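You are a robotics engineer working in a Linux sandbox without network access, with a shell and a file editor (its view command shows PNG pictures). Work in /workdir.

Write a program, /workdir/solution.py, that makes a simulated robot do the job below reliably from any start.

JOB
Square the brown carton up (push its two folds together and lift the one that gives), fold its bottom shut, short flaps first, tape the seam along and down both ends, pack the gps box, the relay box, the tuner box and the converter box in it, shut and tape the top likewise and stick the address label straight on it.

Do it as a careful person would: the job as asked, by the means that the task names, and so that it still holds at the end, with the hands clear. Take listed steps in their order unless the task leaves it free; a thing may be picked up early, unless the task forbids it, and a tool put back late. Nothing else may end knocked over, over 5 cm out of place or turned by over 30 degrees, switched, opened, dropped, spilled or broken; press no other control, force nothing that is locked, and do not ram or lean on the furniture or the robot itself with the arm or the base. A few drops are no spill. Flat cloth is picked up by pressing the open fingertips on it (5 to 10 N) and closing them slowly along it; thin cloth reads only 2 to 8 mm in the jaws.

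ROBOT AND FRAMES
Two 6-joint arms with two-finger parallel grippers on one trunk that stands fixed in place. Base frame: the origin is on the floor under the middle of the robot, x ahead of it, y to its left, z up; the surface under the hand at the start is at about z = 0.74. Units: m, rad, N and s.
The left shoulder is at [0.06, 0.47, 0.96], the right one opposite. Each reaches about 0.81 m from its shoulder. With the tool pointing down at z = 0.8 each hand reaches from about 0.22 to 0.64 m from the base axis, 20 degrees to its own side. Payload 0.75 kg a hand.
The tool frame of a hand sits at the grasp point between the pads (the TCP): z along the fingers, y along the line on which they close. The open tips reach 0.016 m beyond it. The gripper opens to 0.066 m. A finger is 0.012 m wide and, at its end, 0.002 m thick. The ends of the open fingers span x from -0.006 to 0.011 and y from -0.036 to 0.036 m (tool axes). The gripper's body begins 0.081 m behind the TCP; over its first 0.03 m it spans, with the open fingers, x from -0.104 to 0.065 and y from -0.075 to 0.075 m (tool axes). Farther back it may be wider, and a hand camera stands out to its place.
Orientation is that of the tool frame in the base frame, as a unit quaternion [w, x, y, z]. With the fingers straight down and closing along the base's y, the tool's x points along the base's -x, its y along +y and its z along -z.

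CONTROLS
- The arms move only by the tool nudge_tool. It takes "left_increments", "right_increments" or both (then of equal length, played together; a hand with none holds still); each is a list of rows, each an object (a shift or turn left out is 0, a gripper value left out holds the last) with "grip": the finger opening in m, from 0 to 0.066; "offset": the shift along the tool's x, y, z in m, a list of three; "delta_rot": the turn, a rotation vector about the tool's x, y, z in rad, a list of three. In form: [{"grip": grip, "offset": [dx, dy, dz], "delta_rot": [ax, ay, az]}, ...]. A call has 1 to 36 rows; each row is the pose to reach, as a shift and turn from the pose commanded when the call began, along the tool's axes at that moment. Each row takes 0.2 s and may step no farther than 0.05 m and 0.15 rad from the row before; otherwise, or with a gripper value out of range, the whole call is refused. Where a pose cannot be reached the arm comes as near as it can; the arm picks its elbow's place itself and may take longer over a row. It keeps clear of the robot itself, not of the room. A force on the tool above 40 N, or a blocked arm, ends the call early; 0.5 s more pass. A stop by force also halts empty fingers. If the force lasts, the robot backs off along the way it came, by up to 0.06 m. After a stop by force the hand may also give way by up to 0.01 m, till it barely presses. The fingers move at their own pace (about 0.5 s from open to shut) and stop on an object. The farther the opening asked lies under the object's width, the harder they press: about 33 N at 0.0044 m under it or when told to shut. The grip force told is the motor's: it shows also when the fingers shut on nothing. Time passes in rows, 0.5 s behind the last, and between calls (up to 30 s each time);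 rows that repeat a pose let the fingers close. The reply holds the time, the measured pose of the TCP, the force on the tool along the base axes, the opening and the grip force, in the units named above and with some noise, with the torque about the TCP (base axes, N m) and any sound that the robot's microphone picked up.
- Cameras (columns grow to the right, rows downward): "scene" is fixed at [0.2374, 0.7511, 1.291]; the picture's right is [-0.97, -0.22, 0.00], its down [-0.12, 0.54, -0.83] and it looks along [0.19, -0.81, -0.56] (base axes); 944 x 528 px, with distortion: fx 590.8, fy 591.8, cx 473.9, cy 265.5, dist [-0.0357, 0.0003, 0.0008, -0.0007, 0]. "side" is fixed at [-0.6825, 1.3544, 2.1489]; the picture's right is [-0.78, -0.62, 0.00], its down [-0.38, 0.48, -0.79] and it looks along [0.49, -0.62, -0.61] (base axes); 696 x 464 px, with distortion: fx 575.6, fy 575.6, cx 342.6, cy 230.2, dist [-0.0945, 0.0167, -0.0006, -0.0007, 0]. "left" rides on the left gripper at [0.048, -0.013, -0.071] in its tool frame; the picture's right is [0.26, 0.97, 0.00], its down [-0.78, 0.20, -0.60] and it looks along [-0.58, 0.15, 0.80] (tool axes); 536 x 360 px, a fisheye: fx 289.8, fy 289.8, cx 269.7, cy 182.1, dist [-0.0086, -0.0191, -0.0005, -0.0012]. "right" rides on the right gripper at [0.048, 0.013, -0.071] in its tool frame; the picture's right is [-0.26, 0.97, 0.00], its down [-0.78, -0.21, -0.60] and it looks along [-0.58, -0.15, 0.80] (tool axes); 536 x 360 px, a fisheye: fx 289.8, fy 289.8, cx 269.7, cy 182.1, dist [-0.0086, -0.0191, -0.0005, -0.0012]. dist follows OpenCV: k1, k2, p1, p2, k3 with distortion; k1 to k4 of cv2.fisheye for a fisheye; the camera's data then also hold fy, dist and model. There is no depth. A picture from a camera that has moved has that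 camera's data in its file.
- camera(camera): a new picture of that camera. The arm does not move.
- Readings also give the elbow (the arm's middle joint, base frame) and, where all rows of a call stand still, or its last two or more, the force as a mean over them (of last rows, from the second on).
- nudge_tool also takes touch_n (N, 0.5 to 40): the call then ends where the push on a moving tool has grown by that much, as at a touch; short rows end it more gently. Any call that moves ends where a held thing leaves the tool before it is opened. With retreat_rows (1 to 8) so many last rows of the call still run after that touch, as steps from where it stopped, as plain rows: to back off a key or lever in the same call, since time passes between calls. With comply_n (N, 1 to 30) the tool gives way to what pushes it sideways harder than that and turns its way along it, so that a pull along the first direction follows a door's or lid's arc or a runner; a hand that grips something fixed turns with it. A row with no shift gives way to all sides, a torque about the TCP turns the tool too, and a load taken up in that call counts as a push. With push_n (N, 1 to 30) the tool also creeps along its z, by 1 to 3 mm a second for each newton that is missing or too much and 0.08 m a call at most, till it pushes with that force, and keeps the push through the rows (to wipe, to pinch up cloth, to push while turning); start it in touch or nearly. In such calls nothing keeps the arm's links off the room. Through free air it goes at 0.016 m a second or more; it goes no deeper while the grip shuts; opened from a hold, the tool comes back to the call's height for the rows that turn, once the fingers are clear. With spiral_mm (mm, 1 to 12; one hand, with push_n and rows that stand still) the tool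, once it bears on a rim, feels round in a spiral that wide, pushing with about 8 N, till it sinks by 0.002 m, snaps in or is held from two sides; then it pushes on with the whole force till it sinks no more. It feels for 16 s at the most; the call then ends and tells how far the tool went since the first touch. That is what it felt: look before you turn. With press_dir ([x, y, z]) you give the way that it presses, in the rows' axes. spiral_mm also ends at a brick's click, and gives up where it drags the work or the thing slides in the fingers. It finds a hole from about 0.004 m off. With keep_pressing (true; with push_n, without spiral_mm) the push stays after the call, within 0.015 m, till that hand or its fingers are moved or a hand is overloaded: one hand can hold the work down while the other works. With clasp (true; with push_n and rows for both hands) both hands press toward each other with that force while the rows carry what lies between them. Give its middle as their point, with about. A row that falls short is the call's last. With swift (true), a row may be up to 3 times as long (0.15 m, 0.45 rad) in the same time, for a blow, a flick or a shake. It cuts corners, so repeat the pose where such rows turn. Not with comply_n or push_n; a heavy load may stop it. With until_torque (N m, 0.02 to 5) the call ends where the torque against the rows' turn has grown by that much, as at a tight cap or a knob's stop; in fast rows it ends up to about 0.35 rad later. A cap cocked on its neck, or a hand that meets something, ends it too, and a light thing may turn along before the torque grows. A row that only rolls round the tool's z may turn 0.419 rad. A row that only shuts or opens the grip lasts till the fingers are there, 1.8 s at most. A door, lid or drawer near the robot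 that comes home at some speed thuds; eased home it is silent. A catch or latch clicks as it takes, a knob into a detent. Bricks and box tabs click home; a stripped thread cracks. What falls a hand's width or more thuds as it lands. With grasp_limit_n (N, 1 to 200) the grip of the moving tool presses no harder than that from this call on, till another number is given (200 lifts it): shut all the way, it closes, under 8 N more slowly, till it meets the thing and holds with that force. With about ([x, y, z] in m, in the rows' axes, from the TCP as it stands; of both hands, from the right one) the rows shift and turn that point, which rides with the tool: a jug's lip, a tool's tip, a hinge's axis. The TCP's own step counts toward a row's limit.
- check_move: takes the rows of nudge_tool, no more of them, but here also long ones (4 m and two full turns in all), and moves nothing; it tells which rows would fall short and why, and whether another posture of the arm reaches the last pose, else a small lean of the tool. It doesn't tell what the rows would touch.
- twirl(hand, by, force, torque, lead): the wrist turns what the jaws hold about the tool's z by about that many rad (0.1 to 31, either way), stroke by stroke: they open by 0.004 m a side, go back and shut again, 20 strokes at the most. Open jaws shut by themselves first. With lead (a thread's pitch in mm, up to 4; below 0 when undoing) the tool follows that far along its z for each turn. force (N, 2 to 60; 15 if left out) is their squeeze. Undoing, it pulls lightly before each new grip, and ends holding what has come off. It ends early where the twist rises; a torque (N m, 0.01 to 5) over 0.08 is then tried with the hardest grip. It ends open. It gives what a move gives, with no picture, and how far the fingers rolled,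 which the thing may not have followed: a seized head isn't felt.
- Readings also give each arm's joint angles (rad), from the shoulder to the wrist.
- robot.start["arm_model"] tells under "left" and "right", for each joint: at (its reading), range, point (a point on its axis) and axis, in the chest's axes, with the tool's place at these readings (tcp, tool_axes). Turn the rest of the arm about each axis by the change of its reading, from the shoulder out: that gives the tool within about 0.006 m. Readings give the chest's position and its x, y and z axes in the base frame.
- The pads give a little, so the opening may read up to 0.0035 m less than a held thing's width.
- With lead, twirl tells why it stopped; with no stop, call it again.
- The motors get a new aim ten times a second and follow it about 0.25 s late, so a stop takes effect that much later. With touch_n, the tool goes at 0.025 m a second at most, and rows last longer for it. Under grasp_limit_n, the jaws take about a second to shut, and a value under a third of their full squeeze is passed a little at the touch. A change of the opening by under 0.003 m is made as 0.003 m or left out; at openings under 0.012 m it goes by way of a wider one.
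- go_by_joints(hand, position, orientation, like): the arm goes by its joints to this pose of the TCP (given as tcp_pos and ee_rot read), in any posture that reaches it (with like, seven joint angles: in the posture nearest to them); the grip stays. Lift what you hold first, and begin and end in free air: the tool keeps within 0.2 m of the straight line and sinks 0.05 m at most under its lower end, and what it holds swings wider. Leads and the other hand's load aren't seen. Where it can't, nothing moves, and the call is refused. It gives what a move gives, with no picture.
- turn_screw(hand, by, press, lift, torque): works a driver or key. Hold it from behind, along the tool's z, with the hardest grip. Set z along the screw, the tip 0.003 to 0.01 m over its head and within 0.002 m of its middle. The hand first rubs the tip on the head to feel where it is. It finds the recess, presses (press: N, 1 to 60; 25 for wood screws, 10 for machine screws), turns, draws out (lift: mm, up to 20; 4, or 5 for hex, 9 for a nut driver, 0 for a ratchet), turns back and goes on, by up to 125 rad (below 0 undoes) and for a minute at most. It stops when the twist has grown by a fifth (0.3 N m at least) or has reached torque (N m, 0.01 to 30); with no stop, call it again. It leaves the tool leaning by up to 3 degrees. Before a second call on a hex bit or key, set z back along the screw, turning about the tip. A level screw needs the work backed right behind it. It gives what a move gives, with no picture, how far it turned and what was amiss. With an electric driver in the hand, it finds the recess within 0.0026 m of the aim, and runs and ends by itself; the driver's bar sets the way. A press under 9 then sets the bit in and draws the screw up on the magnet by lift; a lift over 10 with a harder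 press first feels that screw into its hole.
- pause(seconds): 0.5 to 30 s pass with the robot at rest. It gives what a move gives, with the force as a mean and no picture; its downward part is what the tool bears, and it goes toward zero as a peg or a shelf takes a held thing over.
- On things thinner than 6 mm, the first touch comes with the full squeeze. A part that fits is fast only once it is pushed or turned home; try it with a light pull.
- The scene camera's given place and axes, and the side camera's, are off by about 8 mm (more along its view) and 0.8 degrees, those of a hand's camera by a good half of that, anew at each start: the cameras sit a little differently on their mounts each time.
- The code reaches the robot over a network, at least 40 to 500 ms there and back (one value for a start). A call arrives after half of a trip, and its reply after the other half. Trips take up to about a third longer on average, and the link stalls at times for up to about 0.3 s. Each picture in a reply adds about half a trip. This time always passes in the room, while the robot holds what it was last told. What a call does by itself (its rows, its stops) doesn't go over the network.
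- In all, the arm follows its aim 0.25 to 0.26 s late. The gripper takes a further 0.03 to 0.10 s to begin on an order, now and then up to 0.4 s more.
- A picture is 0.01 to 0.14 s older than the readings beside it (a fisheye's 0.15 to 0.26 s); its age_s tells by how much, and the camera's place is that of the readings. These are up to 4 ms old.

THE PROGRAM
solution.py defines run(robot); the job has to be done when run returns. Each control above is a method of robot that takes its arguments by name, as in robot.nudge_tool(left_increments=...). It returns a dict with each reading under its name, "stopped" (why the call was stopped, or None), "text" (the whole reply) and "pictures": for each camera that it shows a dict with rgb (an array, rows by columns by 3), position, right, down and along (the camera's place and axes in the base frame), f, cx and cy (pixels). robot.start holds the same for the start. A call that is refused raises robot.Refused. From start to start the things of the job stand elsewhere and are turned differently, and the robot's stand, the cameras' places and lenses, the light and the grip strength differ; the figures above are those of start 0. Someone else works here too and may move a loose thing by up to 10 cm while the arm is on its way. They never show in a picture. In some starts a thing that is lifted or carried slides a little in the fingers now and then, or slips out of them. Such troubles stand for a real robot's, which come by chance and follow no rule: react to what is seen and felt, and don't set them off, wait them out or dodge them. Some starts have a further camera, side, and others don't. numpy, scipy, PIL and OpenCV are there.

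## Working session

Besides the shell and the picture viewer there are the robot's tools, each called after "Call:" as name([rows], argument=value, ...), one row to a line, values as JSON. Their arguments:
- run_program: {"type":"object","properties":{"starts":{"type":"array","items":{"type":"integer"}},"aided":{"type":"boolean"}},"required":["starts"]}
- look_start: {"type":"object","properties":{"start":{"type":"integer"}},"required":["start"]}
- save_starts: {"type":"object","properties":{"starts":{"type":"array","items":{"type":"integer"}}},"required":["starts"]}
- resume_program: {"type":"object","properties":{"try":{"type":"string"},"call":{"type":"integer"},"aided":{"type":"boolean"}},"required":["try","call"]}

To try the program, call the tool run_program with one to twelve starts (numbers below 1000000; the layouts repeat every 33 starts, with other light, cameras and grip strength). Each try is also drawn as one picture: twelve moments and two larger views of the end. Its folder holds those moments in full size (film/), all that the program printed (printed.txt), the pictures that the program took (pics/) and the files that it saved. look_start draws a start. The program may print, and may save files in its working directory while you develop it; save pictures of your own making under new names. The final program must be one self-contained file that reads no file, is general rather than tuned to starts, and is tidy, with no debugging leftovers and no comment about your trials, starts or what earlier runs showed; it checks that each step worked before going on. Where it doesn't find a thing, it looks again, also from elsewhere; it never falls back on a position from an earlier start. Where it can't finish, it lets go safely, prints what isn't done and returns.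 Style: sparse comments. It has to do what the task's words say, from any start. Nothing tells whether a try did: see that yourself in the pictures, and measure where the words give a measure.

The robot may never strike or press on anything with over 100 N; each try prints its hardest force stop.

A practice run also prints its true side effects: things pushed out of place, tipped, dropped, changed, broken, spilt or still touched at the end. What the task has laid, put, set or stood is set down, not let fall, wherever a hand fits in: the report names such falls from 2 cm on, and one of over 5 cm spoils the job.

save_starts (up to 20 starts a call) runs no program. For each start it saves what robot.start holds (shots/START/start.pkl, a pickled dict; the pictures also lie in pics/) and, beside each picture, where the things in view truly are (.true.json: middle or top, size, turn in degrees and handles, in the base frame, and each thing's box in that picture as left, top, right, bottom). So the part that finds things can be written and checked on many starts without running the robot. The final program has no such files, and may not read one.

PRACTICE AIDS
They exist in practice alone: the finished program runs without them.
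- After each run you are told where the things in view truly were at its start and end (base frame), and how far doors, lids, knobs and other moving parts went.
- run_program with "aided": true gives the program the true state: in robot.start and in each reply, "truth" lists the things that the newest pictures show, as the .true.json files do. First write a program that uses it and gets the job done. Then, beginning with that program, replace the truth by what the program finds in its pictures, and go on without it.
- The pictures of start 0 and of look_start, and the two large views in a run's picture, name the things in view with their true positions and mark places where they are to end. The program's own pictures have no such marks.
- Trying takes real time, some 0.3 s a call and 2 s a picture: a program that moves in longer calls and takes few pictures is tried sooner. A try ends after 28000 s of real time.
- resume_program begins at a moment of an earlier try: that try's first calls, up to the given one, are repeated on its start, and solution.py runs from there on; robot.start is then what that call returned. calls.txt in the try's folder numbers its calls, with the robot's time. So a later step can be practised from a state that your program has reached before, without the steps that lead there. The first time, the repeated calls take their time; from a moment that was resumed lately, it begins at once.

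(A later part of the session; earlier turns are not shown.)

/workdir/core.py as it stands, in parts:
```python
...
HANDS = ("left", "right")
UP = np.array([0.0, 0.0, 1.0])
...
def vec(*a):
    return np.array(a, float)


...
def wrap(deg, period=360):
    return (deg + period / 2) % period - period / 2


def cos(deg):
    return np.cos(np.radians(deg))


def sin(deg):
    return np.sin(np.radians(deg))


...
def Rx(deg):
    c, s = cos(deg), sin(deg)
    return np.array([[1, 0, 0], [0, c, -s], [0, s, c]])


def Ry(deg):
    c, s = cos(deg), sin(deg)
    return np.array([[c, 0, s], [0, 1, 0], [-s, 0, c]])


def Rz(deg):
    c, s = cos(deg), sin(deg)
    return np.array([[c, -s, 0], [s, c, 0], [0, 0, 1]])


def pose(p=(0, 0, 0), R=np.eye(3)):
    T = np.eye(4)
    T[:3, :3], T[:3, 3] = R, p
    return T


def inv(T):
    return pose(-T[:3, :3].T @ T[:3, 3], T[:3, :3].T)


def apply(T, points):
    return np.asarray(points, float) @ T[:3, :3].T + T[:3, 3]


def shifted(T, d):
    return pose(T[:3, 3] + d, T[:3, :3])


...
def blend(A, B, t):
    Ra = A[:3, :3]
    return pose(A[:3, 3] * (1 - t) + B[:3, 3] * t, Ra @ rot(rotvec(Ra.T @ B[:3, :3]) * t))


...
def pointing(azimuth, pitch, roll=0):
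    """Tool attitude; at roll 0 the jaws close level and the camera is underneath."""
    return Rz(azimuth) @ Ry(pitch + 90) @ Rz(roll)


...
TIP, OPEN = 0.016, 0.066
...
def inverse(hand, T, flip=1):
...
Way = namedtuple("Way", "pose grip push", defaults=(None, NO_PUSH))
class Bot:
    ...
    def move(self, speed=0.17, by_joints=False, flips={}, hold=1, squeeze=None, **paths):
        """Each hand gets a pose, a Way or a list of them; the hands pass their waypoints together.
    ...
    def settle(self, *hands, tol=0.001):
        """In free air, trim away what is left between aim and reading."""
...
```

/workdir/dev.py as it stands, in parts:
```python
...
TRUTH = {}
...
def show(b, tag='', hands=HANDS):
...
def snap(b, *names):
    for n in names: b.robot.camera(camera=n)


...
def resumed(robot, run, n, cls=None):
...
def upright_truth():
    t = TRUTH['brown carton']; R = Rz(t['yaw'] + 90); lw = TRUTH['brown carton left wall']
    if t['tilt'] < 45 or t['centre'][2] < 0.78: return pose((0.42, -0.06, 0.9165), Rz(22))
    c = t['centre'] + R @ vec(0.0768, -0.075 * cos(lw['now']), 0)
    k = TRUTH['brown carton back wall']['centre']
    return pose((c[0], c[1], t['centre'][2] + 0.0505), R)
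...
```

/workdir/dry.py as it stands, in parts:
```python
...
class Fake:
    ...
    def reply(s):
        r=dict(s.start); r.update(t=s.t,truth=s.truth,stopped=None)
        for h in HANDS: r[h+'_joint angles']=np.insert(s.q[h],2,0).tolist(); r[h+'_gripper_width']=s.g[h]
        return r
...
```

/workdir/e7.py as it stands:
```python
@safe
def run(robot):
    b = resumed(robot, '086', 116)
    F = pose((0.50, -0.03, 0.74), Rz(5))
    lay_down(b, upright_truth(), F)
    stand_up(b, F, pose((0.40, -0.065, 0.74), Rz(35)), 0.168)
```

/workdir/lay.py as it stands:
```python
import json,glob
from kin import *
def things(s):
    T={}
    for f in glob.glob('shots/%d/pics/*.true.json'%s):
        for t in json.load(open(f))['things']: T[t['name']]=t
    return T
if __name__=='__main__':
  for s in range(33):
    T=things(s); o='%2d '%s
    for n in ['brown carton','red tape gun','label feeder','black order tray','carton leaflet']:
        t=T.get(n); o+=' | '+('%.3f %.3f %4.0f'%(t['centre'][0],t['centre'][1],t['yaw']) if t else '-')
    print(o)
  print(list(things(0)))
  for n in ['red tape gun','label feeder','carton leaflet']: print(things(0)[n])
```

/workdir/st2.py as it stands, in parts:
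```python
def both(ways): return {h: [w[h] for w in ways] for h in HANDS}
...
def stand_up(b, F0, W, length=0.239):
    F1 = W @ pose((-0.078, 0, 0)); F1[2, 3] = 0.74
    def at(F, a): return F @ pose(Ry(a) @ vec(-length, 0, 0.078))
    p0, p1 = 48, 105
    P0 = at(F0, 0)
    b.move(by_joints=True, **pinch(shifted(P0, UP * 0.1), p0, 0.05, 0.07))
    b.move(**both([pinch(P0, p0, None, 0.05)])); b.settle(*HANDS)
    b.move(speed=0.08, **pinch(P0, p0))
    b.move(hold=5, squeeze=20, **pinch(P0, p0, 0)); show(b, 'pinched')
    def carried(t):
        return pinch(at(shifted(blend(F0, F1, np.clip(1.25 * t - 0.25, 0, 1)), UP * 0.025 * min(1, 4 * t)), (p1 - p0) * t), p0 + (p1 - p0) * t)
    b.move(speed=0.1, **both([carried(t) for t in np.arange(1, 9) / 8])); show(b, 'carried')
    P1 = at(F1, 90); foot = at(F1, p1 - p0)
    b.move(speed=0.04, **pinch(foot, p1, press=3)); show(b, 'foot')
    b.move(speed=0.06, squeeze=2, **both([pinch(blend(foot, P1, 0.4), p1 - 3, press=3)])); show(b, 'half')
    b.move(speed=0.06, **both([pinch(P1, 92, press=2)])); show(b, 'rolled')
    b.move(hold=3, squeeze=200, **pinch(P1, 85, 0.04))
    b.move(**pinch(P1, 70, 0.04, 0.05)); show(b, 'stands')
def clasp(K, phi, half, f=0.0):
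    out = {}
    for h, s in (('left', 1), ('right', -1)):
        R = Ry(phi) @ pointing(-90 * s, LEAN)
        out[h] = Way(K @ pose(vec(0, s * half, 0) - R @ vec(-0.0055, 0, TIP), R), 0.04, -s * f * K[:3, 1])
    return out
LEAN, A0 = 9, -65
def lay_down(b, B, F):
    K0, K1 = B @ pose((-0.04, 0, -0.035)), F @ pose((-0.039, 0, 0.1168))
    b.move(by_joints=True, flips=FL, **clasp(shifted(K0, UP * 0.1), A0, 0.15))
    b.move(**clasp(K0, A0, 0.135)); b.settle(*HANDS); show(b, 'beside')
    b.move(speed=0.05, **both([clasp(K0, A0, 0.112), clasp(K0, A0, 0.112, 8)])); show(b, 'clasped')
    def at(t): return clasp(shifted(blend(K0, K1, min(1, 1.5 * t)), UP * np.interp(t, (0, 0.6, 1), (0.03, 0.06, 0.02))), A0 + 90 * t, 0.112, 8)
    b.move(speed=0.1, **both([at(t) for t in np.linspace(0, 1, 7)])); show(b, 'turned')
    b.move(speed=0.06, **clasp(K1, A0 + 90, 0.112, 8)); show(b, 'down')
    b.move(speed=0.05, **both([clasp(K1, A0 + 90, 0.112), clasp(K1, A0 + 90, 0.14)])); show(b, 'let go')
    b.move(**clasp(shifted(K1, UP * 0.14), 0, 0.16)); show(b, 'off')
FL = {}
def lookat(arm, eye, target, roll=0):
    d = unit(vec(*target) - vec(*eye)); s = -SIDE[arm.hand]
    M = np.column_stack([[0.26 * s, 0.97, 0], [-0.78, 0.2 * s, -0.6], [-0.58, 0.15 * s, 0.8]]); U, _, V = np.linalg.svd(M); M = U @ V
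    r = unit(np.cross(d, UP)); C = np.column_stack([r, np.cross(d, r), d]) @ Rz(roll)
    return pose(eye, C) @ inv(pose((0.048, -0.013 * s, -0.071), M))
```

```bash
cd /workdir && cat > an4.py <<'EOF'
exec(open('core.py').read())
np.set_printoptions(precision=2, suppress=True, linewidth=200)
def cl(K, phi, s, lean):
    R = Ry(phi) @ pointing(-90 * s, lean)
    return K @ pose(vec(0, s * 0.112, 0) - R @ vec(-0.0055, 0, TIP), R)
for hand, s in (('right', -1), ('left', 1)):
  for flip in (1, -1):
    for phi in (-130, -100, -65, -40, -20, 0, 25, 60):
        o = []
        for K in (pose((0.415, -0.042, 0.9165), Rz(36)) @ pose((-0.04, 0, -0.03)), pose((0.46, -0.03, 0.86), Rz(5)), pose((0.46, -0.03, 0.86), Rz(-8))):
            q = inverse(hand, cl(K, phi, s, 8), flip); o.append(q[3:])
        print(hand, flip, phi, *o)
EOF
python3 an4.py
```

```text
right 1 -130 [1.46 1.83 1.74] [1.87 1.5  1.39] [2.16 1.47 1.16]
right 1 -100 [1.43 1.77 2.25] [1.86 1.43 1.92] [2.17 1.39 1.68]
right 1 -65 [1.37 1.73 2.87] [1.8  1.35 2.56] [2.13 1.3  2.33]
right 1 -40 [ 1.31  1.73 -2.95] [1.73 1.33 3.04] [2.06 1.25 2.81]
right 1 -20 [ 1.28  1.75 -2.59] [ 1.68  1.33 -2.86] [ 1.99  1.24 -3.09]
right 1 0 [ 1.25  1.79 -2.22] [ 1.62  1.35 -2.48] [ 1.92  1.24 -2.7 ]
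right 1 25 [ 1.24  1.85 -1.75] [ 1.58  1.4  -2.01] [ 1.86  1.28 -2.23]
right 1 60 [ 1.26  1.94 -1.11] [ 1.56  1.49 -1.39] [ 1.82  1.36 -1.61]
right -1 -130 [-1.68 -1.83 -1.4 ] [-1.28 -1.5  -1.75] [-0.98 -1.47 -1.98]
right -1 -100 [-1.71 -1.77 -0.89] [-1.28 -1.43 -1.23] [-0.97 -1.39 -1.46]
right -1 -65 [-1.78 -1.73 -0.27] [-1.34 -1.35 -0.58] [-1.01 -1.3  -0.81]
right -1 -40 [-1.83 -1.73  0.19] [-1.41 -1.33 -0.1 ] [-1.08 -1.25 -0.33]
right -1 -20 [-1.87 -1.75  0.56] [-1.47 -1.33  0.28] [-1.15 -1.24  0.06]
right -1 0 [-1.89 -1.79  0.93] [-1.52 -1.35  0.67] [-1.22 -1.24  0.44]
right -1 25 [-1.91 -1.85  1.39] [-1.57 -1.4   1.13] [-1.28 -1.28  0.91]
right -1 60 [-1.88 -1.94  2.03] [-1.58 -1.49  1.75] [-1.33 -1.36  1.53]
left 1 -130 [-2.79  1.42  0.79] [2.21 1.39 1.23] [1.91 1.43 1.49]
left 1 -100 [-2.73  1.33  1.29] [2.22 1.31 1.76] [1.9  1.36 2.01]
left 1 -65 [-2.74  1.21  1.88] [2.17 1.22 2.4 ] [1.83 1.29 2.65]
left 1 -40 [-2.79  1.14  2.32] [2.09 1.17 2.89] [1.76 1.27 3.14]
left 1 -20 [-2.86  1.1   2.69] [ 2.02  1.16 -3.  ] [ 1.7   1.28 -2.76]
left 1 0 [-2.94  1.09  3.07] [ 1.95  1.18 -2.61] [ 1.65  1.31 -2.37]
left 1 25 [-3.05  1.11 -2.73] [ 1.89  1.22 -2.14] [ 1.6   1.36 -1.9 ]
left 1 60 [ 3.13  1.19 -2.09] [ 1.85  1.3  -1.52] [ 1.59  1.45 -1.27]
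left -1 -130 [ 0.35 -1.42 -2.35] [-0.93 -1.39 -1.91] [-1.23 -1.43 -1.66]
left -1 -100 [ 0.41 -1.33 -1.86] [-0.92 -1.31 -1.39] [-1.24 -1.36 -1.14]
left -1 -65 [ 0.4  -1.21 -1.26] [-0.97 -1.22 -0.74] [-1.31 -1.29 -0.49]
left -1 -40 [ 0.35 -1.14 -0.82] [-1.05 -1.17 -0.25] [-1.38 -1.27 -0.  ]
left -1 -20 [ 0.28 -1.1  -0.45] [-1.12 -1.16  0.14] [-1.44 -1.28  0.39]
left -1 0 [ 0.2  -1.09 -0.07] [-1.19 -1.18  0.53] [-1.5  -1.31  0.77]
left -1 25 [ 0.1  -1.11  0.41] [-1.25 -1.22  1.  ] [-1.54 -1.36  1.24]
left -1 60 [-0.01 -1.19  1.06] [-1.29 -1.3   1.62] [-1.55 -1.45  1.87]
```

```bash
cd /workdir && python3 - <<'EOF'
s=open('st2.py').read()
a,e=s.index('def clasp'),s.index('def lookat')
s=s[:a]+'''def clasp(K, phi, half, f=0.0):
    out = {}
    for h, s, turn, grip in (('left', 1, phi, 0.05), ('right', -1, 0, 0)):
        R = Ry(turn) @ pointing(-90 * s, 8)
        out[h] = Way(K @ pose(vec(0, s * half, 0) - R @ vec(-0.0055, 0, TIP), R), grip, -s * f * K[:3, 1])
    return out
def lay_down(b, B, F):
    A0 = -65
    K0, K1 = B @ pose((-0.04, 0, -0.04)), F @ pose((-0.044, 0, 0.1168))
    b.move(by_joints=True, flips={'left': -1, 'right': 1}, **clasp(shifted(K0, UP * 0.1), A0, 0.145))
    b.move(**clasp(K0, A0, 0.135)); b.settle(*HANDS); show(b, 'beside')
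    b.move(speed=0.05, **both([clasp(K0, A0, 0.112), clasp(K0, A0, 0.112, 8)])); show(b, 'clasped')
    def at(t): return clasp(shifted(blend(K0, K1, min(1, 1.5 * t)), UP * np.interp(t, (0, 0.6, 1), (0.03, 0.06, 0.02))), A0 + 90 * t, 0.112, 8)
    b.move(speed=0.1, **both([at(t) for t in np.linspace(0, 1, 7)])); show(b, 'turned')
    b.move(speed=0.06, **clasp(K1, A0 + 90, 0.112, 8)); show(b, 'down')
    b.move(speed=0.05, **both([clasp(K1, A0 + 90, 0.112), clasp(K1, A0 + 90, 0.14)])); show(b, 'let go')
    b.move(**clasp(shifted(K1, UP * 0.14), 0, 0.16)); show(b, 'off')
'''+s[e:]
open('st2.py','w').write(s)
EOF
./mk st1.py st2.py st3.py e7.py; Q="right 0 32" python3 dry.py 086 116 | cut -c1-150 | grep -v '\[[0-9]* t'
```

```text
left moment 12.7@32 |q4|min 0.02@0 q3max 1.40@19 q5max 2.00@28
right moment 13.1@4 |q4|min 0.05@20 q3max 3.05@38 q5max 3.05@40
0 [ 0.32 -0.16  2.11  0.18  0.75 -0.32]
0 [ 0.3   0.05  1.91  0.4   0.98 -0.67]
0 [ 0.28  0.23  1.72  0.6   1.19 -0.98]
0 [ 0.25  0.45  1.5   0.83  1.43 -1.35]
0 [ 0.23  0.65  1.3   1.04  1.65 -1.68]
0 [ 0.2   0.84  1.11  1.24  1.86 -1.99]
11 [ 0.29  0.79  1.44  1.38  1.61 -2.29]
19 [ 0.18  0.71  1.74  1.57  1.4  -2.49]
21 [ 0.21  0.42  1.76  1.56  1.29 -2.18]
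21 [ 0.35  0.36  1.81  1.66  0.98 -2.1 ]
21 [ 0.56  0.26  1.88  1.81  0.54 -1.97]
21 [ 0.76  0.17  1.95  1.95  0.09 -1.84]
21 [ 0.97  0.08  2.02  2.1  -0.35 -1.72]
21 [ 1.17 -0.02  2.08  2.25 -0.8  -1.59]
25 [ 1.21  0.16  2.21  2.07 -0.75 -1.24]
```

```bash
cd /workdir && sed -i "s/b.move(by_joints=True, \*\*pinch(/b.move(by_joints=True, flips={'left': 1, 'right': 1}, **pinch(/" st2.py && ./mk st1.py st2.py st3.py e7.py; python3 dry.py 086 116 | cut -c1-150 | grep -v '\[[0-9]* t'
```

```text
left moment 12.7@35 |q4|min 0.01@20 q3max 1.40@19 q5max 2.00@31
right moment 13.1@4 |q4|min 0.60@35 q3max 1.64@15 q5max 2.54@16
```

Call:
resume_program(try="086_start34", call=116, aided=true)

```text
start 34: the program ran to its end; ended at 272 s after 21 calls; force stops 0; side effects: none; picture: runs/089_start34/film.png
truly, at the start (base frame, m): brown carton middle [0.462, 0.041, 0.742], turned -86.0 degrees; gps box middle [0.508, 0.296, 0.76], turned 106.0 degrees; brown carton inside top [0.418, 0.038, 0.818], turned -86.0 degrees; relay box middle [0.475, 0.381, 0.757], turned 106.0 degrees; tuner box middle [0.39, 0.26, 0.756], turned 106.0 degrees; converter box middle [0.358, 0.347, 0.762], turned 106.0 degrees; address label middle [0.334, -0.519, 0.815], turned -104.0 degrees; brown carton back bottom flap middle [0.385, -0.115, 0.751], turned to 0.0 degrees (shut 90.0, open 0.0); brown carton front bottom flap middle [0.373, 0.034, 0.742], turned to 0.0 degrees (shut 90.0, open 0.0); brown carton left bottom flap middle [0.375, 0.07, 0.748], turned to 0.0 degrees (shut 90.0, open 0.0); brown carton right bottom flap middle [0.392, -0.15, 0.744], turned to -0.0 degrees (shut 90.0, open 0.0); black order tray middle [0.43, 0.321, 0.747], turned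 106.0 degrees; brown carton back wall middle [0.474, -0.108, 0.751], turned to 178.0 degrees (shut 90.0, open 0.0); brown carton left wall middle [0.459, 0.076, 0.748], turned to 2.0 degrees (shut 90.0, open 0.0); brown carton left top flap middle [0.544, 0.083, 0.748], turned to 0.0 degrees (shut 90.0, open 0.0); brown carton back top flap middle [0.562, -0.101, 0.751], turned to 0.0 degrees (shut 90.0, open 0.0)
truly, at the end (base frame, m): brown carton middle [0.483, -0.019, 0.895], turned -86.0 degrees; gps box middle [0.508, 0.296, 0.76], turned 106.0 degrees; brown carton inside top [0.527, -0.015, 0.819], turned -86.0 degrees; relay box middle [0.475, 0.381, 0.757], turned 106.0 degrees; tuner box middle [0.39, 0.26, 0.756], turned 106.0 degrees; converter box middle [0.358, 0.347, 0.762], turned 106.0 degrees; address label middle [0.334, -0.519, 0.815], turned -104.0 degrees; brown carton front top flap middle [0.394, -0.025, 0.894], turned to 1.6 degrees (shut 90.0, open 0.0); brown carton right top flap middle [0.406, -0.14, 0.819], turned to -0.6 degrees (shut 90.0, open 0.0); brown carton right wall middle [0.491, -0.133, 0.818], turned to 87.4 degrees (shut 90.0, open 0.0); brown carton left top flap middle [0.39, 0.083, 0.818], turned to 0.5 degrees (shut 90.0, open 0.0); brown carton front bottom flap middle [0.533, -0.015, 0.857], turned to 90.2 degrees (shut 90.0, open 0.0); brown carton left wall middle [0.475, 0.09, 0.818], turned to 87.4 degrees (shut 90.0, open 0.0); brown carton back top flap middle [0.395, -0.031, 0.742], turned to 1.1 degrees (shut 90.0, open 0.0); red tape gun middle [0.428, -0.305, 0.769], turned -4.0 degrees; brown carton back bottom flap middle [0.533, -0.022, 0.78], turned to 90.2 degrees (shut 90.0, open 0.0)
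truly, parts that move: brown carton back bottom flap turns from 90 (shut) to 0 (open) degrees: 0 at the start, 0 to 90.3 on the way, 90.2 at the end; brown carton front bottom flap turns from 90 (shut) to 0 (open) degrees: 0 at the start, 0 to 90.3 on the way, 90.2 at the end; brown carton left bottom flap turns from 90 (shut) to 0 (open) degrees: 0 at the start, 0 to 90.8 on the way, 89.9 at the end; brown carton right bottom flap turns from 90 (shut) to 0 (open) degrees: -0 at the start, -0 to 90.3 on the way, 89.9 at the end; brown carton back wall turns from 90 (shut) to 0 (open) degrees: 178 at the start, 92.6 to 178 on the way, 92.6 at the end; brown carton left wall turns from 90 (shut) to 0 (open) degrees: 2 at the start, 2 to 87.4 on the way, 87.4 at the end; brown carton left top flap turns from 90 (shut) to 0 (open) degrees: 0 at the start, 0 to 0.7 on the way, 0.5 at the end; brown carton back top flap turns from 90 (shut) to 0 (open) degrees: 0 at the start, 0 to 1.1 on the way, 1.1 at the end
beside [120 t232] l-1,2,-1 F1,0,-1 r0,0,-1 F-4,-2,2 | kbf=90 fbf=90 lbf=91 lw=87 rbf=90 353,-88,866 y-54 t90
clasped [121 t234] l1,0,0 F-7,10,4 r0,0,0 F11,-7,-3 | ftf=2 353,-88,867 y-54 t90
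turned [122 t238] l-1,1,-7 F-2,7,4 r-5,1,-7 F-2,-9,6 | ftf=1 lbf=90 ltf=1 rtf=-1 431,-34,932 y-82 t136
down [123 t240] l0,-1,-3 F-4,8,2 r-2,0,-4 F-2,-7,5 | ltf=0 456,-29,925 y-82 t157
let go [124 t242] l0,-1,0 F4,-2,-3 r-1,0,1 F3,0,-3 | 478,-27,895 y-83 t180
off [125 t243] l0,-1,0 F4,-1,-3 r0,1,0 F0,1,-2 |
pinched [131 t259] l1,4,-1 F-2,2,1 r-1,-3,-1 F0,0,1 | ktf=1
carried [132 t263] l1,2,2 F3,-8,1 r1,-2,0 F-3,-2,-1 | 479,-26,895 y-83 t180
foot [133 t265] l2,1,5 F1,-2,2 r1,-1,1 F0,0,1 |
half [134 t267] l1,1,7 F4,-7,0 r2,-1,3 F-5,-3,-1 |
rolled [135 t269] l2,0,4 F4,-7,0 r1,0,3 F-5,-4,0 |
stands [137 t272] l1,2,1 F-2,7,-2 r0,-1,0 F4,4,0 | ftf=2 483,-19,895 y-86 t180
```

```bash
cd /workdir && python3 - <<'EOF'
s=open('st2.py').read()
a,e=s.index('def clasp'),s.index('def lookat')
s=s[:a]+'''def lay_down(b, B, F1):
    F0 = B @ pose((0.078, 0, -0.1765))
    def clasp(F, tilt, lift=0.0, half=0.112, squeeze=0.0, press=0.0):
        K, ways = F @ pose(Ry(tilt) @ vec(-0.125, 0, 0.1315) + UP * lift), {}
        for h, s, turn in (('left', 1, tilt - 45), ('right', -1, min(tilt, 60) - 15)):
            R = Ry(turn) @ pointing(-90 * s, 8)
            ways[h] = Way(K @ pose(vec(0, s * half, 0) - R @ vec(-0.0055, 0, TIP), R), 0, -s * squeeze * K[:3, 1] - UP * press)
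        return ways
    b.move(by_joints=True, flips={'left': -1, 'right': 1}, **clasp(F0, 0, 0.1, 0.145))
    b.move(**clasp(F0, 0, 0, 0.135)); b.settle(*HANDS); show(b, 'beside')
    b.move(speed=0.05, **both([clasp(F0, 0), clasp(F0, 0, squeeze=8)])); show(b, 'clasped')
    b.move(speed=0.1, **both([clasp(blend(F0, F1, t), 62 * t, 0.02, squeeze=8) for t in np.linspace(0, 1, 6)])); show(b, 'turned')
    b.move(speed=0.06, **both([clasp(F1, a, squeeze=6, press=1.5) for a in (62, 72, 81, 90)])); show(b, 'down')
    b.move(speed=0.05, **both([clasp(F1, 90), clasp(F1, 90, half=0.14)])); show(b, 'let go')
    b.move(**clasp(F1, 90, 0.13, 0.16)); show(b, 'off')
'''+s[e:]
open('st2.py','w').write(s)
open('e7.py','w').write('''@safe
def run(robot):
    b = resumed(robot, '086', 116)
    F = pose((0.325, -0.04, 0.74), Rz(5))
    lay_down(b, upright_truth(), F)
    t = TRUTH['brown carton']; F = pose((*t['centre'][:2], 0.74), Rz(t['yaw'] + 90)) @ pose((0.0545, 0, 0))
    if 'Fake' in str(b.robot.r): F = pose((0.505, -0.025, 0.74), Rz(5))
    stand_up(b, F, pose((0.40, -0.065, 0.74), Rz(35)), 0.168)
''')
EOF
./mk st1.py st2.py st3.py e7.py; python3 dry.py 086 116 | cut -c1-150 | grep -v '\[[0-9]* t'
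```

```text
left moment 12.7@36 |q4|min 0.00@0 q3max 1.46@20 q5max 2.00@34
right moment 12.9@5 |q4|min 0.60@36 q3max 1.62@15 q5max 2.58@9
```

Call:
resume_program(try="086_start34", call=116, aided=true)

```text
start 34: the program ran to its end; ended at 272 s after 21 calls; force stops 0; side effects: none; picture: runs/090_start34/film.png
truly, at the start (base frame, m): brown carton middle [0.462, 0.041, 0.742], turned -86.0 degrees; gps box middle [0.508, 0.296, 0.76], turned 106.0 degrees; brown carton inside top [0.418, 0.038, 0.818], turned -86.0 degrees; relay box middle [0.475, 0.381, 0.757], turned 106.0 degrees; tuner box middle [0.39, 0.26, 0.756], turned 106.0 degrees; converter box middle [0.358, 0.347, 0.762], turned 106.0 degrees; address label middle [0.334, -0.519, 0.815], turned -104.0 degrees; brown carton back bottom flap middle [0.385, -0.115, 0.751], turned to 0.0 degrees (shut 90.0, open 0.0); brown carton front bottom flap middle [0.373, 0.034, 0.742], turned to 0.0 degrees (shut 90.0, open 0.0); brown carton left bottom flap middle [0.375, 0.07, 0.748], turned to 0.0 degrees (shut 90.0, open 0.0); brown carton right bottom flap middle [0.392, -0.15, 0.744], turned to -0.0 degrees (shut 90.0, open 0.0); black order tray middle [0.43, 0.321, 0.747], turned 106.0 degrees; brown carton back wall middle [0.474, -0.108, 0.751], turned to 178.0 degrees (shut 90.0, open 0.0); brown carton left wall middle [0.459, 0.076, 0.748], turned to 2.0 degrees (shut 90.0, open 0.0); brown carton left top flap middle [0.544, 0.083, 0.748], turned to 0.0 degrees (shut 90.0, open 0.0); brown carton back top flap middle [0.562, -0.101, 0.751], turned to 0.0 degrees (shut 90.0, open 0.0)
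truly, at the end (base frame, m): brown carton middle [0.474, -0.012, 0.792], turned -57.0 degrees; gps box middle [0.508, 0.296, 0.76], turned 106.0 degrees; brown carton inside top [0.409, -0.054, 0.748], turned -57.0 degrees; relay box middle [0.475, 0.381, 0.757], turned 106.0 degrees; tuner box middle [0.39, 0.26, 0.756], turned 106.0 degrees; converter box middle [0.358, 0.347, 0.762], turned 106.0 degrees; address label middle [0.334, -0.519, 0.815], turned -104.0 degrees; brown carton left top flap middle [0.35, 0.037, 0.877], turned to 0.0 degrees (shut 90.0, open 0.0); brown carton right top flap middle [0.473, -0.15, 0.877], turned to 0.5 degrees (shut 90.0, open 0.0); brown carton back top flap middle [0.35, -0.101, 0.881], turned to 1.2 degrees (shut 90.0, open 0.0); brown carton left wall middle [0.35, 0.037, 0.792], turned to 87.4 degrees (shut 90.0, open 0.0); brown carton right wall middle [0.473, -0.15, 0.792], turned to 87.4 degrees (shut 90.0, open 0.0); brown carton front top flap middle [0.473, -0.012, 0.881], turned to 1.3 degrees (shut 90.0, open 0.0); brown carton back wall middle [0.349, -0.102, 0.792], turned to 92.6 degrees (shut 90.0, open 0.0); brown carton left bottom flap middle [0.372, 0.006, 0.746], turned to 89.9 degrees (shut 90.0, open 0.0); brown carton right bottom flap middle [0.45, -0.119, 0.746], turned to 89.9 degrees (shut 90.0, open 0.0)
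truly, parts that move: brown carton back bottom flap turns from 90 (shut) to 0 (open) degrees: 0 at the start, 0 to 90.3 on the way, 90.2 at the end; brown carton front bottom flap turns from 90 (shut) to 0 (open) degrees: 0 at the start, 0 to 90.3 on the way, 90.2 at the end; brown carton left bottom flap turns from 90 (shut) to 0 (open) degrees: 0 at the start, 0 to 90.8 on the way, 89.9 at the end; brown carton right bottom flap turns from 90 (shut) to 0 (open) degrees: -0 at the start, -0 to 90.3 on the way, 89.9 at the end; brown carton back wall turns from 90 (shut) to 0 (open) degrees: 178 at the start, 92.6 to 178 on the way, 92.6 at the end; brown carton left wall turns from 90 (shut) to 0 (open) degrees: 2 at the start, 2 to 87.4 on the way, 87.4 at the end; brown carton left top flap turns from 90 (shut) to 0 (open) degrees: 0 at the start, -0.6 to 2.4 on the way, 0 at the end; brown carton back top flap turns from 90 (shut) to 0 (open) degrees: 0 at the start, 0 to 1.2 on the way, 1.2 at the end
beside [120 t232] l-1,1,0 F1,1,0 r0,1,-1 F-4,-1,1 | fbf=90 ftf=2 lbf=91 lw=87 rbf=90 353,-88,866 y-54 t90
clasped [121 t234] l0,0,1 F-8,12,3 r0,1,0 F11,-7,-2 | kbf=90 ftf=1 354,-89,866 y-54 t90
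turned [122 t238] l-1,-1,0 F-3,10,2 r0,0,0 F4,-7,-4 | 377,-33,960 y-86 t178
down [123 t241] l-1,-1,-1 F-4,10,4 r2,-1,-3 F-5,-9,7 | lbf=90 450,-25,895 y-86 t180
let go [124 t242] l-2,1,-1 F4,-1,-3 r0,1,0 F5,1,-3 | 451,-25,895 y-86 t180
off [125 t244] l-1,-1,-1 F3,0,-2 r1,0,-1 F1,0,-3 |
pinched [131 t259] l-1,1,0 F0,1,2 r-1,1,0 F0,-2,1 | ktf=1 ltf=2 rtf=1 454,-21,895 y-87 t180
carried [132 t264] l-3,-1,1 F5,-8,0 r-2,2,0 F-5,-4,-2 | rtf=-1 422,-49,892 y-57 t123
foot [133 t265] l-3,1,-2 F1,-3,10 r-2,3,1 F2,0,6 | rtf=0 422,-50,867 y-57 t123
half [134 t267] l-1,1,-2 F2,-4,2 r-2,3,1 F-4,-4,2 | ltf=-1 rtf=2 445,-33,842 y-56 t110
rolled [135 t269] l-2,-1,1 F3,-5,0 r-1,3,2 F-4,-4,0 | ltf=0 rtf=0 474,-12,793 y-57 t90
stands [137 t272] l-1,1,-1 F-2,7,-1 r0,1,-1 F4,2,0 | 474,-12,792 y-57 t90
```

```bash
cd /workdir
cat > an5.py <<'EOF'
import lay, numpy as np
for s in range(33):
    T=lay.things(s); t=T['black order tray']; g=T.get('red tape gun'); c=T['brown carton']
    a=np.radians(t['yaw']); R=np.array([[np.cos(a),-np.sin(a)],[np.sin(a),np.cos(a)]]); sz=np.array(t['size'][:2])/2
    P=np.array([R@(sz*k)+t['centre'][:2] for k in ((1,1),(1,-1),(-1,-1),(-1,1))])
    bx=np.array([T[n+' box']['centre'][:2] for n in ('gps','relay','tuner','converter') if n+' box' in T])
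    k=P[:,1].argmin()
    print(s,'carton %.2f %.2f %d'%(*c['centre'][:2],c['yaw']),'tray corner %.2f %.2f yaw %d'%(*P[k],t['yaw']),'gun',g and '%.2f %.2f'%(g['centre'][0],g['centre'][1]+0.062),'box x %.2f-%.2f y %.2f-%.2f'%(bx[:,0].min(),bx[:,0].max(),bx[:,1].min(),bx[:,1].max()),len(bx), [round(T[n+' box']['yaw']-t['yaw']) for n in ('gps','relay','tuner','converter') if n+' box' in T])
print(t['size'], T['gps box'])
EOF
python3 an5.py
```

```text
0 carton 0.41 -0.01 -90 tray corner 0.29 0.18 yaw -81 gun None box x 0.34-0.48 y 0.24-0.35 4 [0, 0, 0, 0]
1 carton 0.46 0.04 -86 tray corner 0.33 0.19 yaw 106 gun 0.43 -0.24 box x 0.36-0.51 y 0.26-0.38 4 [0, 0, 0, 0]Traceback (most recent call last):
  File "/workdir/an5.py", line 3, in <module>
    T=lay.things(s); t=T['black order tray']; g=T.get('red tape gun'); c=T['brown carton']
                       ~^^^^^^^^^^^^^^^^^^^^
KeyError: 'black order tray'
```

```bash
cd /workdir && cat > an5.py <<'EOF'
import lay, numpy as np
for s in range(33):
    T=lay.things(s); t=T[[k for k in T if 'tray' in k][0]]; g=[T[k] for k in T if 'gun' in k]; c=T['brown carton']
    a=np.radians(t['yaw']); R=np.array([[np.cos(a),-np.sin(a)],[np.sin(a),np.cos(a)]]); sz=np.array(t['size'][:2])/2
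    P=np.array([R@(sz*k)+t['centre'][:2] for k in ((1,1),(1,-1),(-1,-1),(-1,1))])
    N=[n for n in T if n.endswith('box')]; bx=np.array([T[n]['centre'][:2] for n in N])
    k=P[:,1].argmin()
    print(s,'c %.2f %.2f %d'%(*c['centre'][:2],c['yaw']),t['name'][:5],'%.2f %.2f %d'%(*P[k],t['yaw']),*(['%s %.2f %.2f'%(g[0]['name'][:4],g[0]['centre'][0],g[0]['centre'][1]+0.062)] if g else []),'| %.2f-%.2f %.2f-%.2f'%(bx[:,0].min(),bx[:,0].max(),bx[:,1].min(),bx[:,1].max()),len(bx), {round(T[n]['yaw']-t['yaw']) for n in N})
print(t['size'], T['gps box'])
EOF
python3 an5.py
```

```text
0 c 0.41 -0.01 -90 black 0.29 0.18 -81 | 0.34-0.48 0.24-0.35 4 {0}
1 c 0.46 0.04 -86 black 0.33 0.19 106 red  0.43 -0.24 | 0.36-0.51 0.26-0.38 4 {0}Traceback (most recent call last):
  File "/workdir/an5.py", line 3, in <module>
    T=lay.things(s); t=T[[k for k in T if 'tray' in k][0]]; g=[T[k] for k in T if 'gun' in k]; c=T['brown carton']
                         ~~~~~~~~~~~~~~~~~~~~~~~~~~~~~^^^
IndexError: list index out of range
```

```bash
cd /workdir && cat lay.py; python3 - <<'EOF'
import lay
for s in (1,2,3): print(s, [k for k in lay.things(s) if 'carton' not in k])
print(lay.things(2)['gps box'])
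EOF
ls shots/2 shots/2/pics
```

```text
import json,glob
from kin import *
def things(s):
    T={}
    for f in glob.glob('shots/%d/pics/*.true.json'%s):
        for t in json.load(open(f))['things']: T[t['name']]=t
    return T
if __name__=='__main__':
  for s in range(33):
    T=things(s); o='%2d '%s
    for n in ['brown carton','red tape gun','label feeder','black order tray','carton leaflet']:
        t=T.get(n); o+=' | '+('%.3f %.3f %4.0f'%(t['centre'][0],t['centre'][1],t['yaw']) if t else '-')
    print(o)
  print(list(things(0)))
  for n in ['red tape gun','label feeder','carton leaflet']: print(things(0)[n])
1 ['gps box', 'relay box', 'tuner box', 'converter box', 'address label', 'black order tray', 'red tape gun']
2 ['gps box', 'relay box', 'tuner box', 'converter box', 'address label', 'red tape gun']
3 ['gps box', 'relay box', 'tuner box', 'converter box', 'address label', 'black order tray']
{'name': 'gps box', 'centre': [0.408, 0.262, 0.76], 'size': [0.056, 0.052, 0.032], 'yaw': -94.0, 'tilt': 0, 'foot_top_z': [0.744, 0.776], 'box': [342, 118, 394, 160]}
shots/2:
pics
start.pkl

shots/2/pics:
000_left.json
000_left.png
000_left.true.json
000_right.json
000_right.png
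000_right.true.json
000_scene.json
000_scene.png
000_scene.true.json
000_side.json
000_side.png
000_side.true.json
```

```bash
cd /workdir && cat > an5.py <<'EOF'
import lay, numpy as np
for s in range(33):
    T=lay.things(s); g=[T[k] for k in T if 'gun' in k]; c=T['brown carton']
    N=[n for n in T if n.endswith('box')]; bx=np.array([T[n]['centre'][:2] for n in N]); yaw=T[N[0]]['yaw']
    t=T.get('black order tray', dict(centre=bx.mean(0)))
    a=np.radians(yaw); R=np.array([[np.cos(a),-np.sin(a)],[np.sin(a),np.cos(a)]]); sz=np.array([0.2,0.27])/2
    if s==0: print(t['size'])
    P=np.array([R@(sz*k)+t['centre'][:2] for k in ((1,1),(1,-1),(-1,-1),(-1,1))]); k=P[:,1].argmin()
    print(s,'c %.2f %.2f %d'%(*c['centre'][:2],c['yaw']),'%.2f %.2f %d'%(*P[k],yaw),*(['g %.2f %.2f'%(g[0]['centre'][0],g[0]['centre'][1]+0.062)] if g else []),'| %.2f-%.2f %.2f-%.2f'%(bx[:,0].min(),bx[:,0].max(),bx[:,1].min(),bx[:,1].max()),len(bx))
EOF
python3 an5.py
```

```text
[0.2, 0.27, 0.014]
0 c 0.41 -0.01 -90 0.29 0.18 -81 | 0.34-0.48 0.24-0.35 4
1 c 0.46 0.04 -86 0.33 0.19 106 g 0.43 -0.24 | 0.36-0.51 0.26-0.38 4
2 c 0.44 -0.09 -72 0.60 0.10 -94 g 0.54 -0.35 | 0.41-0.53 0.16-0.26 4
3 c 0.41 -0.01 -90 0.43 0.17 149 | 0.35-0.49 0.27-0.41 4
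4 c 0.41 0.01 -67 0.51 0.16 -9 | 0.37-0.48 0.24-0.37 4
5 c 0.41 0.04 -90 0.30 0.26 -86 | 0.36-0.49 0.32-0.42 4
6 c 0.45 0.06 -92 0.62 0.25 72 | 0.45-0.59 0.33-0.45 4
7 c 0.37 0.02 -82 0.48 0.17 -124 g 0.45 -0.23 | 0.35-0.50 0.25-0.40 4
8 c 0.48 0.06 -84 0.61 0.21 75 | 0.44-0.57 0.28-0.41 4
9 c 0.50 0.02 -86 0.48 0.16 17 g 0.56 -0.23 | 0.47-0.59 0.24-0.39 4
10 c 0.40 0.04 -80 0.36 0.17 -167 | 0.37-0.49 0.26-0.41 4
11 c 0.45 0.03 -98 0.47 0.17 146 | 0.39-0.54 0.26-0.41 4
12 c 0.45 0.03 -91 0.49 0.20 24 | 0.46-0.59 0.28-0.44 4
13 c 0.46 0.02 -82 0.54 0.27 78 | 0.37-0.50 0.34-0.45 4
14 c 0.41 -0.01 -94 0.54 0.23 87 | 0.35-0.47 0.29-0.38 4
15 c 0.41 -0.06 -90 0.26 0.13 -178 | 0.31-0.41 0.20-0.34 4
16 c 0.48 0.07 -99 0.48 0.22 126 | 0.45-0.61 0.31-0.46 4
17 c 0.48 0.04 -91 0.53 0.18 -39 | 0.46-0.61 0.27-0.42 4
18 c 0.41 0.04 -90 0.48 0.17 -119 | 0.34-0.48 0.25-0.39 4
19 c 0.41 0.04 -89 0.38 0.20 -178 | 0.43-0.52 0.28-0.41 4
20 c 0.38 0.02 -94 0.46 0.19 154 | 0.36-0.50 0.29-0.43 4
21 c 0.41 0.03 -74 0.46 0.22 -21 | 0.35-0.48 0.31-0.45 4
22 c 0.36 0.06 -78 0.37 0.24 -164 | 0.37-0.49 0.32-0.47 4
23 c 0.36 0.03 -66 0.46 0.18 -136 | 0.36-0.51 0.28-0.43 4
24 c 0.49 0.03 -100 0.62 0.26 -107 | 0.45-0.59 0.33-0.46 4
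25 c 0.40 0.04 -77 0.51 0.21 -20 | 0.40-0.53 0.30-0.44 4
26 c 0.40 0.06 -92 0.39 0.19 132 | 0.35-0.50 0.28-0.43 4
27 c 0.35 0.04 -92 0.46 0.22 -10 | 0.33-0.44 0.30-0.43 4
28 c 0.42 -0.01 -76 0.61 0.18 -95 | 0.42-0.54 0.24-0.34 4
29 c 0.46 0.04 -90 0.38 0.20 -73 | 0.41-0.56 0.27-0.39 4
30 c 0.40 -0.03 -76 0.33 0.12 -72 g 0.41 -0.31 | 0.35-0.50 0.19-0.32 4
31 c 0.39 0.04 -103 0.40 0.19 28 | 0.35-0.49 0.27-0.43 4
32 c 0.47 0.04 -97 0.53 0.21 -139 | 0.44-0.58 0.31-0.46 4
```

```bash
cd /workdir && cat > st4.py <<'EOF'
def open_truth():
    t = TRUTH['brown carton inside top']; c = TRUTH['brown carton']
    return pose((*t['centre'][:2], 0.74), Rz(wrap(c['yaw'] + 90, 180)))
PLACES = {'gps': (0.052, 0.032, -0.004, 0, 0), 'relay': (0.052, 0.026, 0.056, 16, 0), 'tuner': (0.036, 0.024, -0.058, -16, 0), 'converter': (0.046, 0.036, -0.004, 0, 0.032)}
def pack(b, name):
    width, height, y, tilt, under = PLACES[name]
    t = TRUTH[name + ' box']; az = t['yaw'] + (0 if name == 'gps' else 90)
    az = wrap(az + 35, 180) - 35
    hold = pose(vec(-0.012, 0, height - 0.01) - TIP * pointing(0, 72)[:, 2], pointing(0, 72))
    S = pose((*t['centre'][:2], t['foot_top_z'][0]), Rz(az)) @ hold
    b.move(by_joints=True, flips={'left': 1}, left=Way(shifted(S, UP * 0.16), OPEN))
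    b.move(left=shifted(S, UP * 0.03)); b.settle('left')
    b.move(speed=0.06, left=S)
    b.move(hold=5, left=Way(S, width - 0.006)); print(name, 'w %.1f' % (b.left.width * 1000), b.reply['left_gripper_force'])
    b.move(left=[shifted(S, UP * 0.03), shifted(S, UP * 0.2)])
    P = open_truth()
    def D(z): return P @ pose((-0.008, y, z), Rx(tilt)) @ pose((0, 0, -height / 2)) @ hold
    low = max(0.009 + under + height / 2, LOWEST - apply(inv(P), D(0)[:3, 3])[2])
    b.move(by_joints=True, flips={'left': 1}, left=D(0.22)); b.settle('left'); show(b, 'over', ['left'])
    b.move(speed=0.1, left=D(low + 0.025)); show(b, 'in', ['left'])
    b.move(speed=0.05, left=D(low)); show(b, 'low', ['left']); print('   fall %.0f' % ((low - height / 2 - under - 0.008) * 1000), TRUTH[name + ' box']['centre'])
    b.move(hold=3, left=Way(D(low), width + 0.008))
    b.move(speed=0.12, left=D(0.22)); show(b, 'out', ['left']); t = TRUTH[name + ' box']; print('   at', (apply(inv(open_truth()), t['centre']) * 1000).round(), t['yaw'], t['tilt'])
LOWEST = 0.058
EOF
cat > e7.py <<'EOF'
@safe
def run(robot):
    b = resumed(robot, '090', 125)
    t = TRUTH['brown carton']; F = pose((*t['centre'][:2], 0.74), Rz(t['yaw'] + 90)) @ pose((0.0545, 0, 0))
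    stand_up(b, F, pose((0.41, 0.0, 0.74), Rz(-5)), 0.168)
    if 'Fake' in str(b.robot.r): TRUTH['brown carton inside top'] = dict(centre=(0.42, 0, 0.748))
    b.move(**{h: shifted(b.arm[h].goal, vec(-0.03, s * 0.1, 0.03)) for h, s in (('left', 1), ('right', -1))}); show(b, 'clear')
    for n in PLACES: pack(b, n)
    snap(b, 'left')
EOF
./mk st1.py st2.py st3.py st4.py e7.py; python3 dry.py 090 125 | cut -c1-150 | grep -v '\[[0-9]* t'
```

```text
gps w 46.0 0.0
   fall 13 [0.508, 0.296, 0.76]
   at [108. 289.  20.] 106.0 0
relay w 46.0 0.0
   fall 19 [0.475, 0.381, 0.757]
   at [ 81. 376.  17.] 106.0 0
tuner w 30.0 0.0
   fall 21 [0.39, 0.26, 0.756]
   at [-12. 261.  16.] 106.0 0
converter w 40.0 0.0
   fall 1 [0.358, 0.347, 0.762]
   at [-38. 350.  22.] 106.0 0
left moment 13.7@94 |q4|min 0.04@0 q3max 1.43@0 q5max 2.00@10
right moment 11.8@21 |q4|min 0.62@13 q3max 1.41@0 q5max 2.10@11
```

Call:
resume_program(try="090_start34", call=125, aided=true)

```text
start 34: the program ran to its end; ended at 285 s after 20 calls; force stops 0; side effects: pc gps is still touched; picture: runs/091_start34/film.png
truly, at the start (base frame, m): brown carton middle [0.462, 0.041, 0.742], turned -86.0 degrees; gps box middle [0.508, 0.296, 0.76], turned 106.0 degrees; brown carton inside top [0.418, 0.038, 0.818], turned -86.0 degrees; relay box middle [0.475, 0.381, 0.757], turned 106.0 degrees; tuner box middle [0.39, 0.26, 0.756], turned 106.0 degrees; converter box middle [0.358, 0.347, 0.762], turned 106.0 degrees; address label middle [0.334, -0.519, 0.815], turned -104.0 degrees; brown carton back bottom flap middle [0.385, -0.115, 0.751], turned to 0.0 degrees (shut 90.0, open 0.0); brown carton front bottom flap middle [0.373, 0.034, 0.742], turned to 0.0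 degrees (shut 90.0, open 0.0); brown carton left bottom flap middle [0.375, 0.07, 0.748], turned to 0.0 degrees (shut 90.0, open 0.0); brown carton right bottom flap middle [0.392, -0.15, 0.744], turned to -0.0 degrees (shut 90.0, open 0.0); black order tray middle [0.43, 0.321, 0.747], turned 106.0 degrees; brown carton back wall middle [0.474, -0.108, 0.751], turned to 178.0 degrees (shut 90.0, open 0.0); brown carton left wall middle [0.459, 0.076, 0.748], turned to 2.0 degrees (shut 90.0, open 0.0); brown carton left top flap middle [0.544, 0.083, 0.748], turned to 0.0 degrees (shut 90.0, open 0.0); brown carton back top flap middle [0.562, -0.101, 0.751], turned to 0.0 degrees (shut 90.0, open 0.0)
truly, at the end (base frame, m): brown carton middle [0.497, -0.007, 0.792], turned -97.0 degrees; gps box middle [0.505, 0.296, 0.958], turned 107.0 degrees; relay box middle [0.475, 0.381, 0.757], turned 106.0 degrees; tuner box middle [0.39, 0.26, 0.756], turned 106.0 degrees; converter box middle [0.358, 0.347, 0.762], turned 106.0 degrees; address label middle [0.334, -0.519, 0.815], turned -104.0 degrees; brown carton right top flap middle [0.407, -0.112, 0.877], turned to 0.1 degrees (shut 90.0, open 0.0); brown carton right wall middle [0.407, -0.112, 0.792], turned to 87.4 degrees (shut 90.0, open 0.0); brown carton left top flap middle [0.434, 0.11, 0.877], turned to 0.5 degrees (shut 90.0, open 0.0); brown carton back top flap middle [0.345, 0.005, 0.881], turned to 1.2 degrees (shut 90.0, open 0.0); black order tray middle [0.43, 0.321, 0.747], turned 106.0 degrees; red tape gun middle [0.428, -0.305, 0.769], turned -4.0 degrees; brown carton front top flap middle [0.497, -0.007, 0.881], turned to 1.3 degrees (shut 90.0, open 0.0); brown carton right bottom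 flap middle [0.41, -0.074, 0.746], turned to 89.9 degrees (shut 90.0, open 0.0); brown carton left wall middle [0.434, 0.11, 0.792], turned to 87.4 degrees (shut 90.0, open 0.0); brown carton back wall middle [0.344, 0.005, 0.792], turned to 92.6 degrees (shut 90.0, open 0.0)
truly, parts that move: brown carton back bottom flap turns from 90 (shut) to 0 (open) degrees: 0 at the start, 0 to 90.3 on the way, 90.2 at the end; brown carton front bottom flap turns from 90 (shut) to 0 (open) degrees: 0 at the start, 0 to 90.3 on the way, 90.2 at the end; brown carton left bottom flap turns from 90 (shut) to 0 (open) degrees: 0 at the start, 0 to 90.8 on the way, 89.9 at the end; brown carton right bottom flap turns from 90 (shut) to 0 (open) degrees: -0 at the start, -0 to 90.3 on the way, 89.9 at the end; brown carton back wall turns from 90 (shut) to 0 (open) degrees: 178 at the start, 92.6 to 178 on the way, 92.6 at the end; brown carton left wall turns from 90 (shut) to 0 (open) degrees: 2 at the start, 2 to 87.4 on the way, 87.4 at the end; brown carton left top flap turns from 90 (shut) to 0 (open) degrees: 0 at the start, -0.8 to 2 on the way, 0.5 at the end; brown carton back top flap turns from 90 (shut) to 0 (open) degrees: 0 at the start, 0 to 1.2 on the way, 1.2 at the end
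pinched [131 t259] l-1,1,0 F-2,4,2 r-1,0,-1 F-2,-3,2 | ktf=1 ftf=1 lbf=90 ltf=2 lw=87 rbf=90 rtf=1 454,-22,895 y-87 t180
carried [132 t263] l-1,0,0 F-3,5,-2 r1,0,0 F-4,-4,-2 | kbf=90 rtf=-1 434,0,892 y-97 t123
foot [133 t265] l-2,1,-2 F2,-2,12 r2,2,2 F-1,0,6 | ltf=1 rtf=-0 433,-3,867 y-97 t123
half [134 t267] l1,1,-1 F-2,2,2 r1,2,1 F-5,-4,1 | ltf=-1 rtf=1 461,-5,840 y-97 t109
rolled [135 t268] l0,1,2 F-4,3,0 r2,2,3 F-4,-3,-1 | ltf=1 rtf=0 497,-7,793 y-97 t90
stands [137 t272] l-2,0,1 F4,-5,0 r1,0,-1 F4,5,0 | ltf=0 497,-7,792 y-97 t90
clear [138 t273] l-2,1,0 F3,-4,1 r0,0,-1 F2,4,1 |
gps w 51.0 29.3
['410,run', '639,run', '623,pack', '609,open_truth'] KeyError: 'brown carton inside top'
```

```bash
cd /workdir && python3 - <<'EOF'
s=open('st4.py').read()
a=s.index('PLACES')
s='''def open_truth():
    c = TRUTH['brown carton']
    return pose((*c['centre'][:2], 0.74), Rz(wrap(c['yaw'] + 90, 180))) @ pose((-0.0768, -0.0034, 0))
'''+s[a:]
open('st4.py','w').write(s)
open('e7.py','w').write('''@safe
def run(robot):
    b = resumed(robot, '091', 138)
    for n in PLACES: pack(b, n)
    snap(b, 'left'); show(b, 'packed')
''')
EOF
./mk st1.py st2.py st3.py st4.py e7.py; python3 dry.py 091 138 | cut -c1-150 | tail -2
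```

```text
packed [188 t95] l1,0,-9 F0,0,0 r0,0,-1 F0,0,0 |
left moment 13.4@67 |q4|min 0.38@78 q3max 0.74@79 q5max 1.49@78
```

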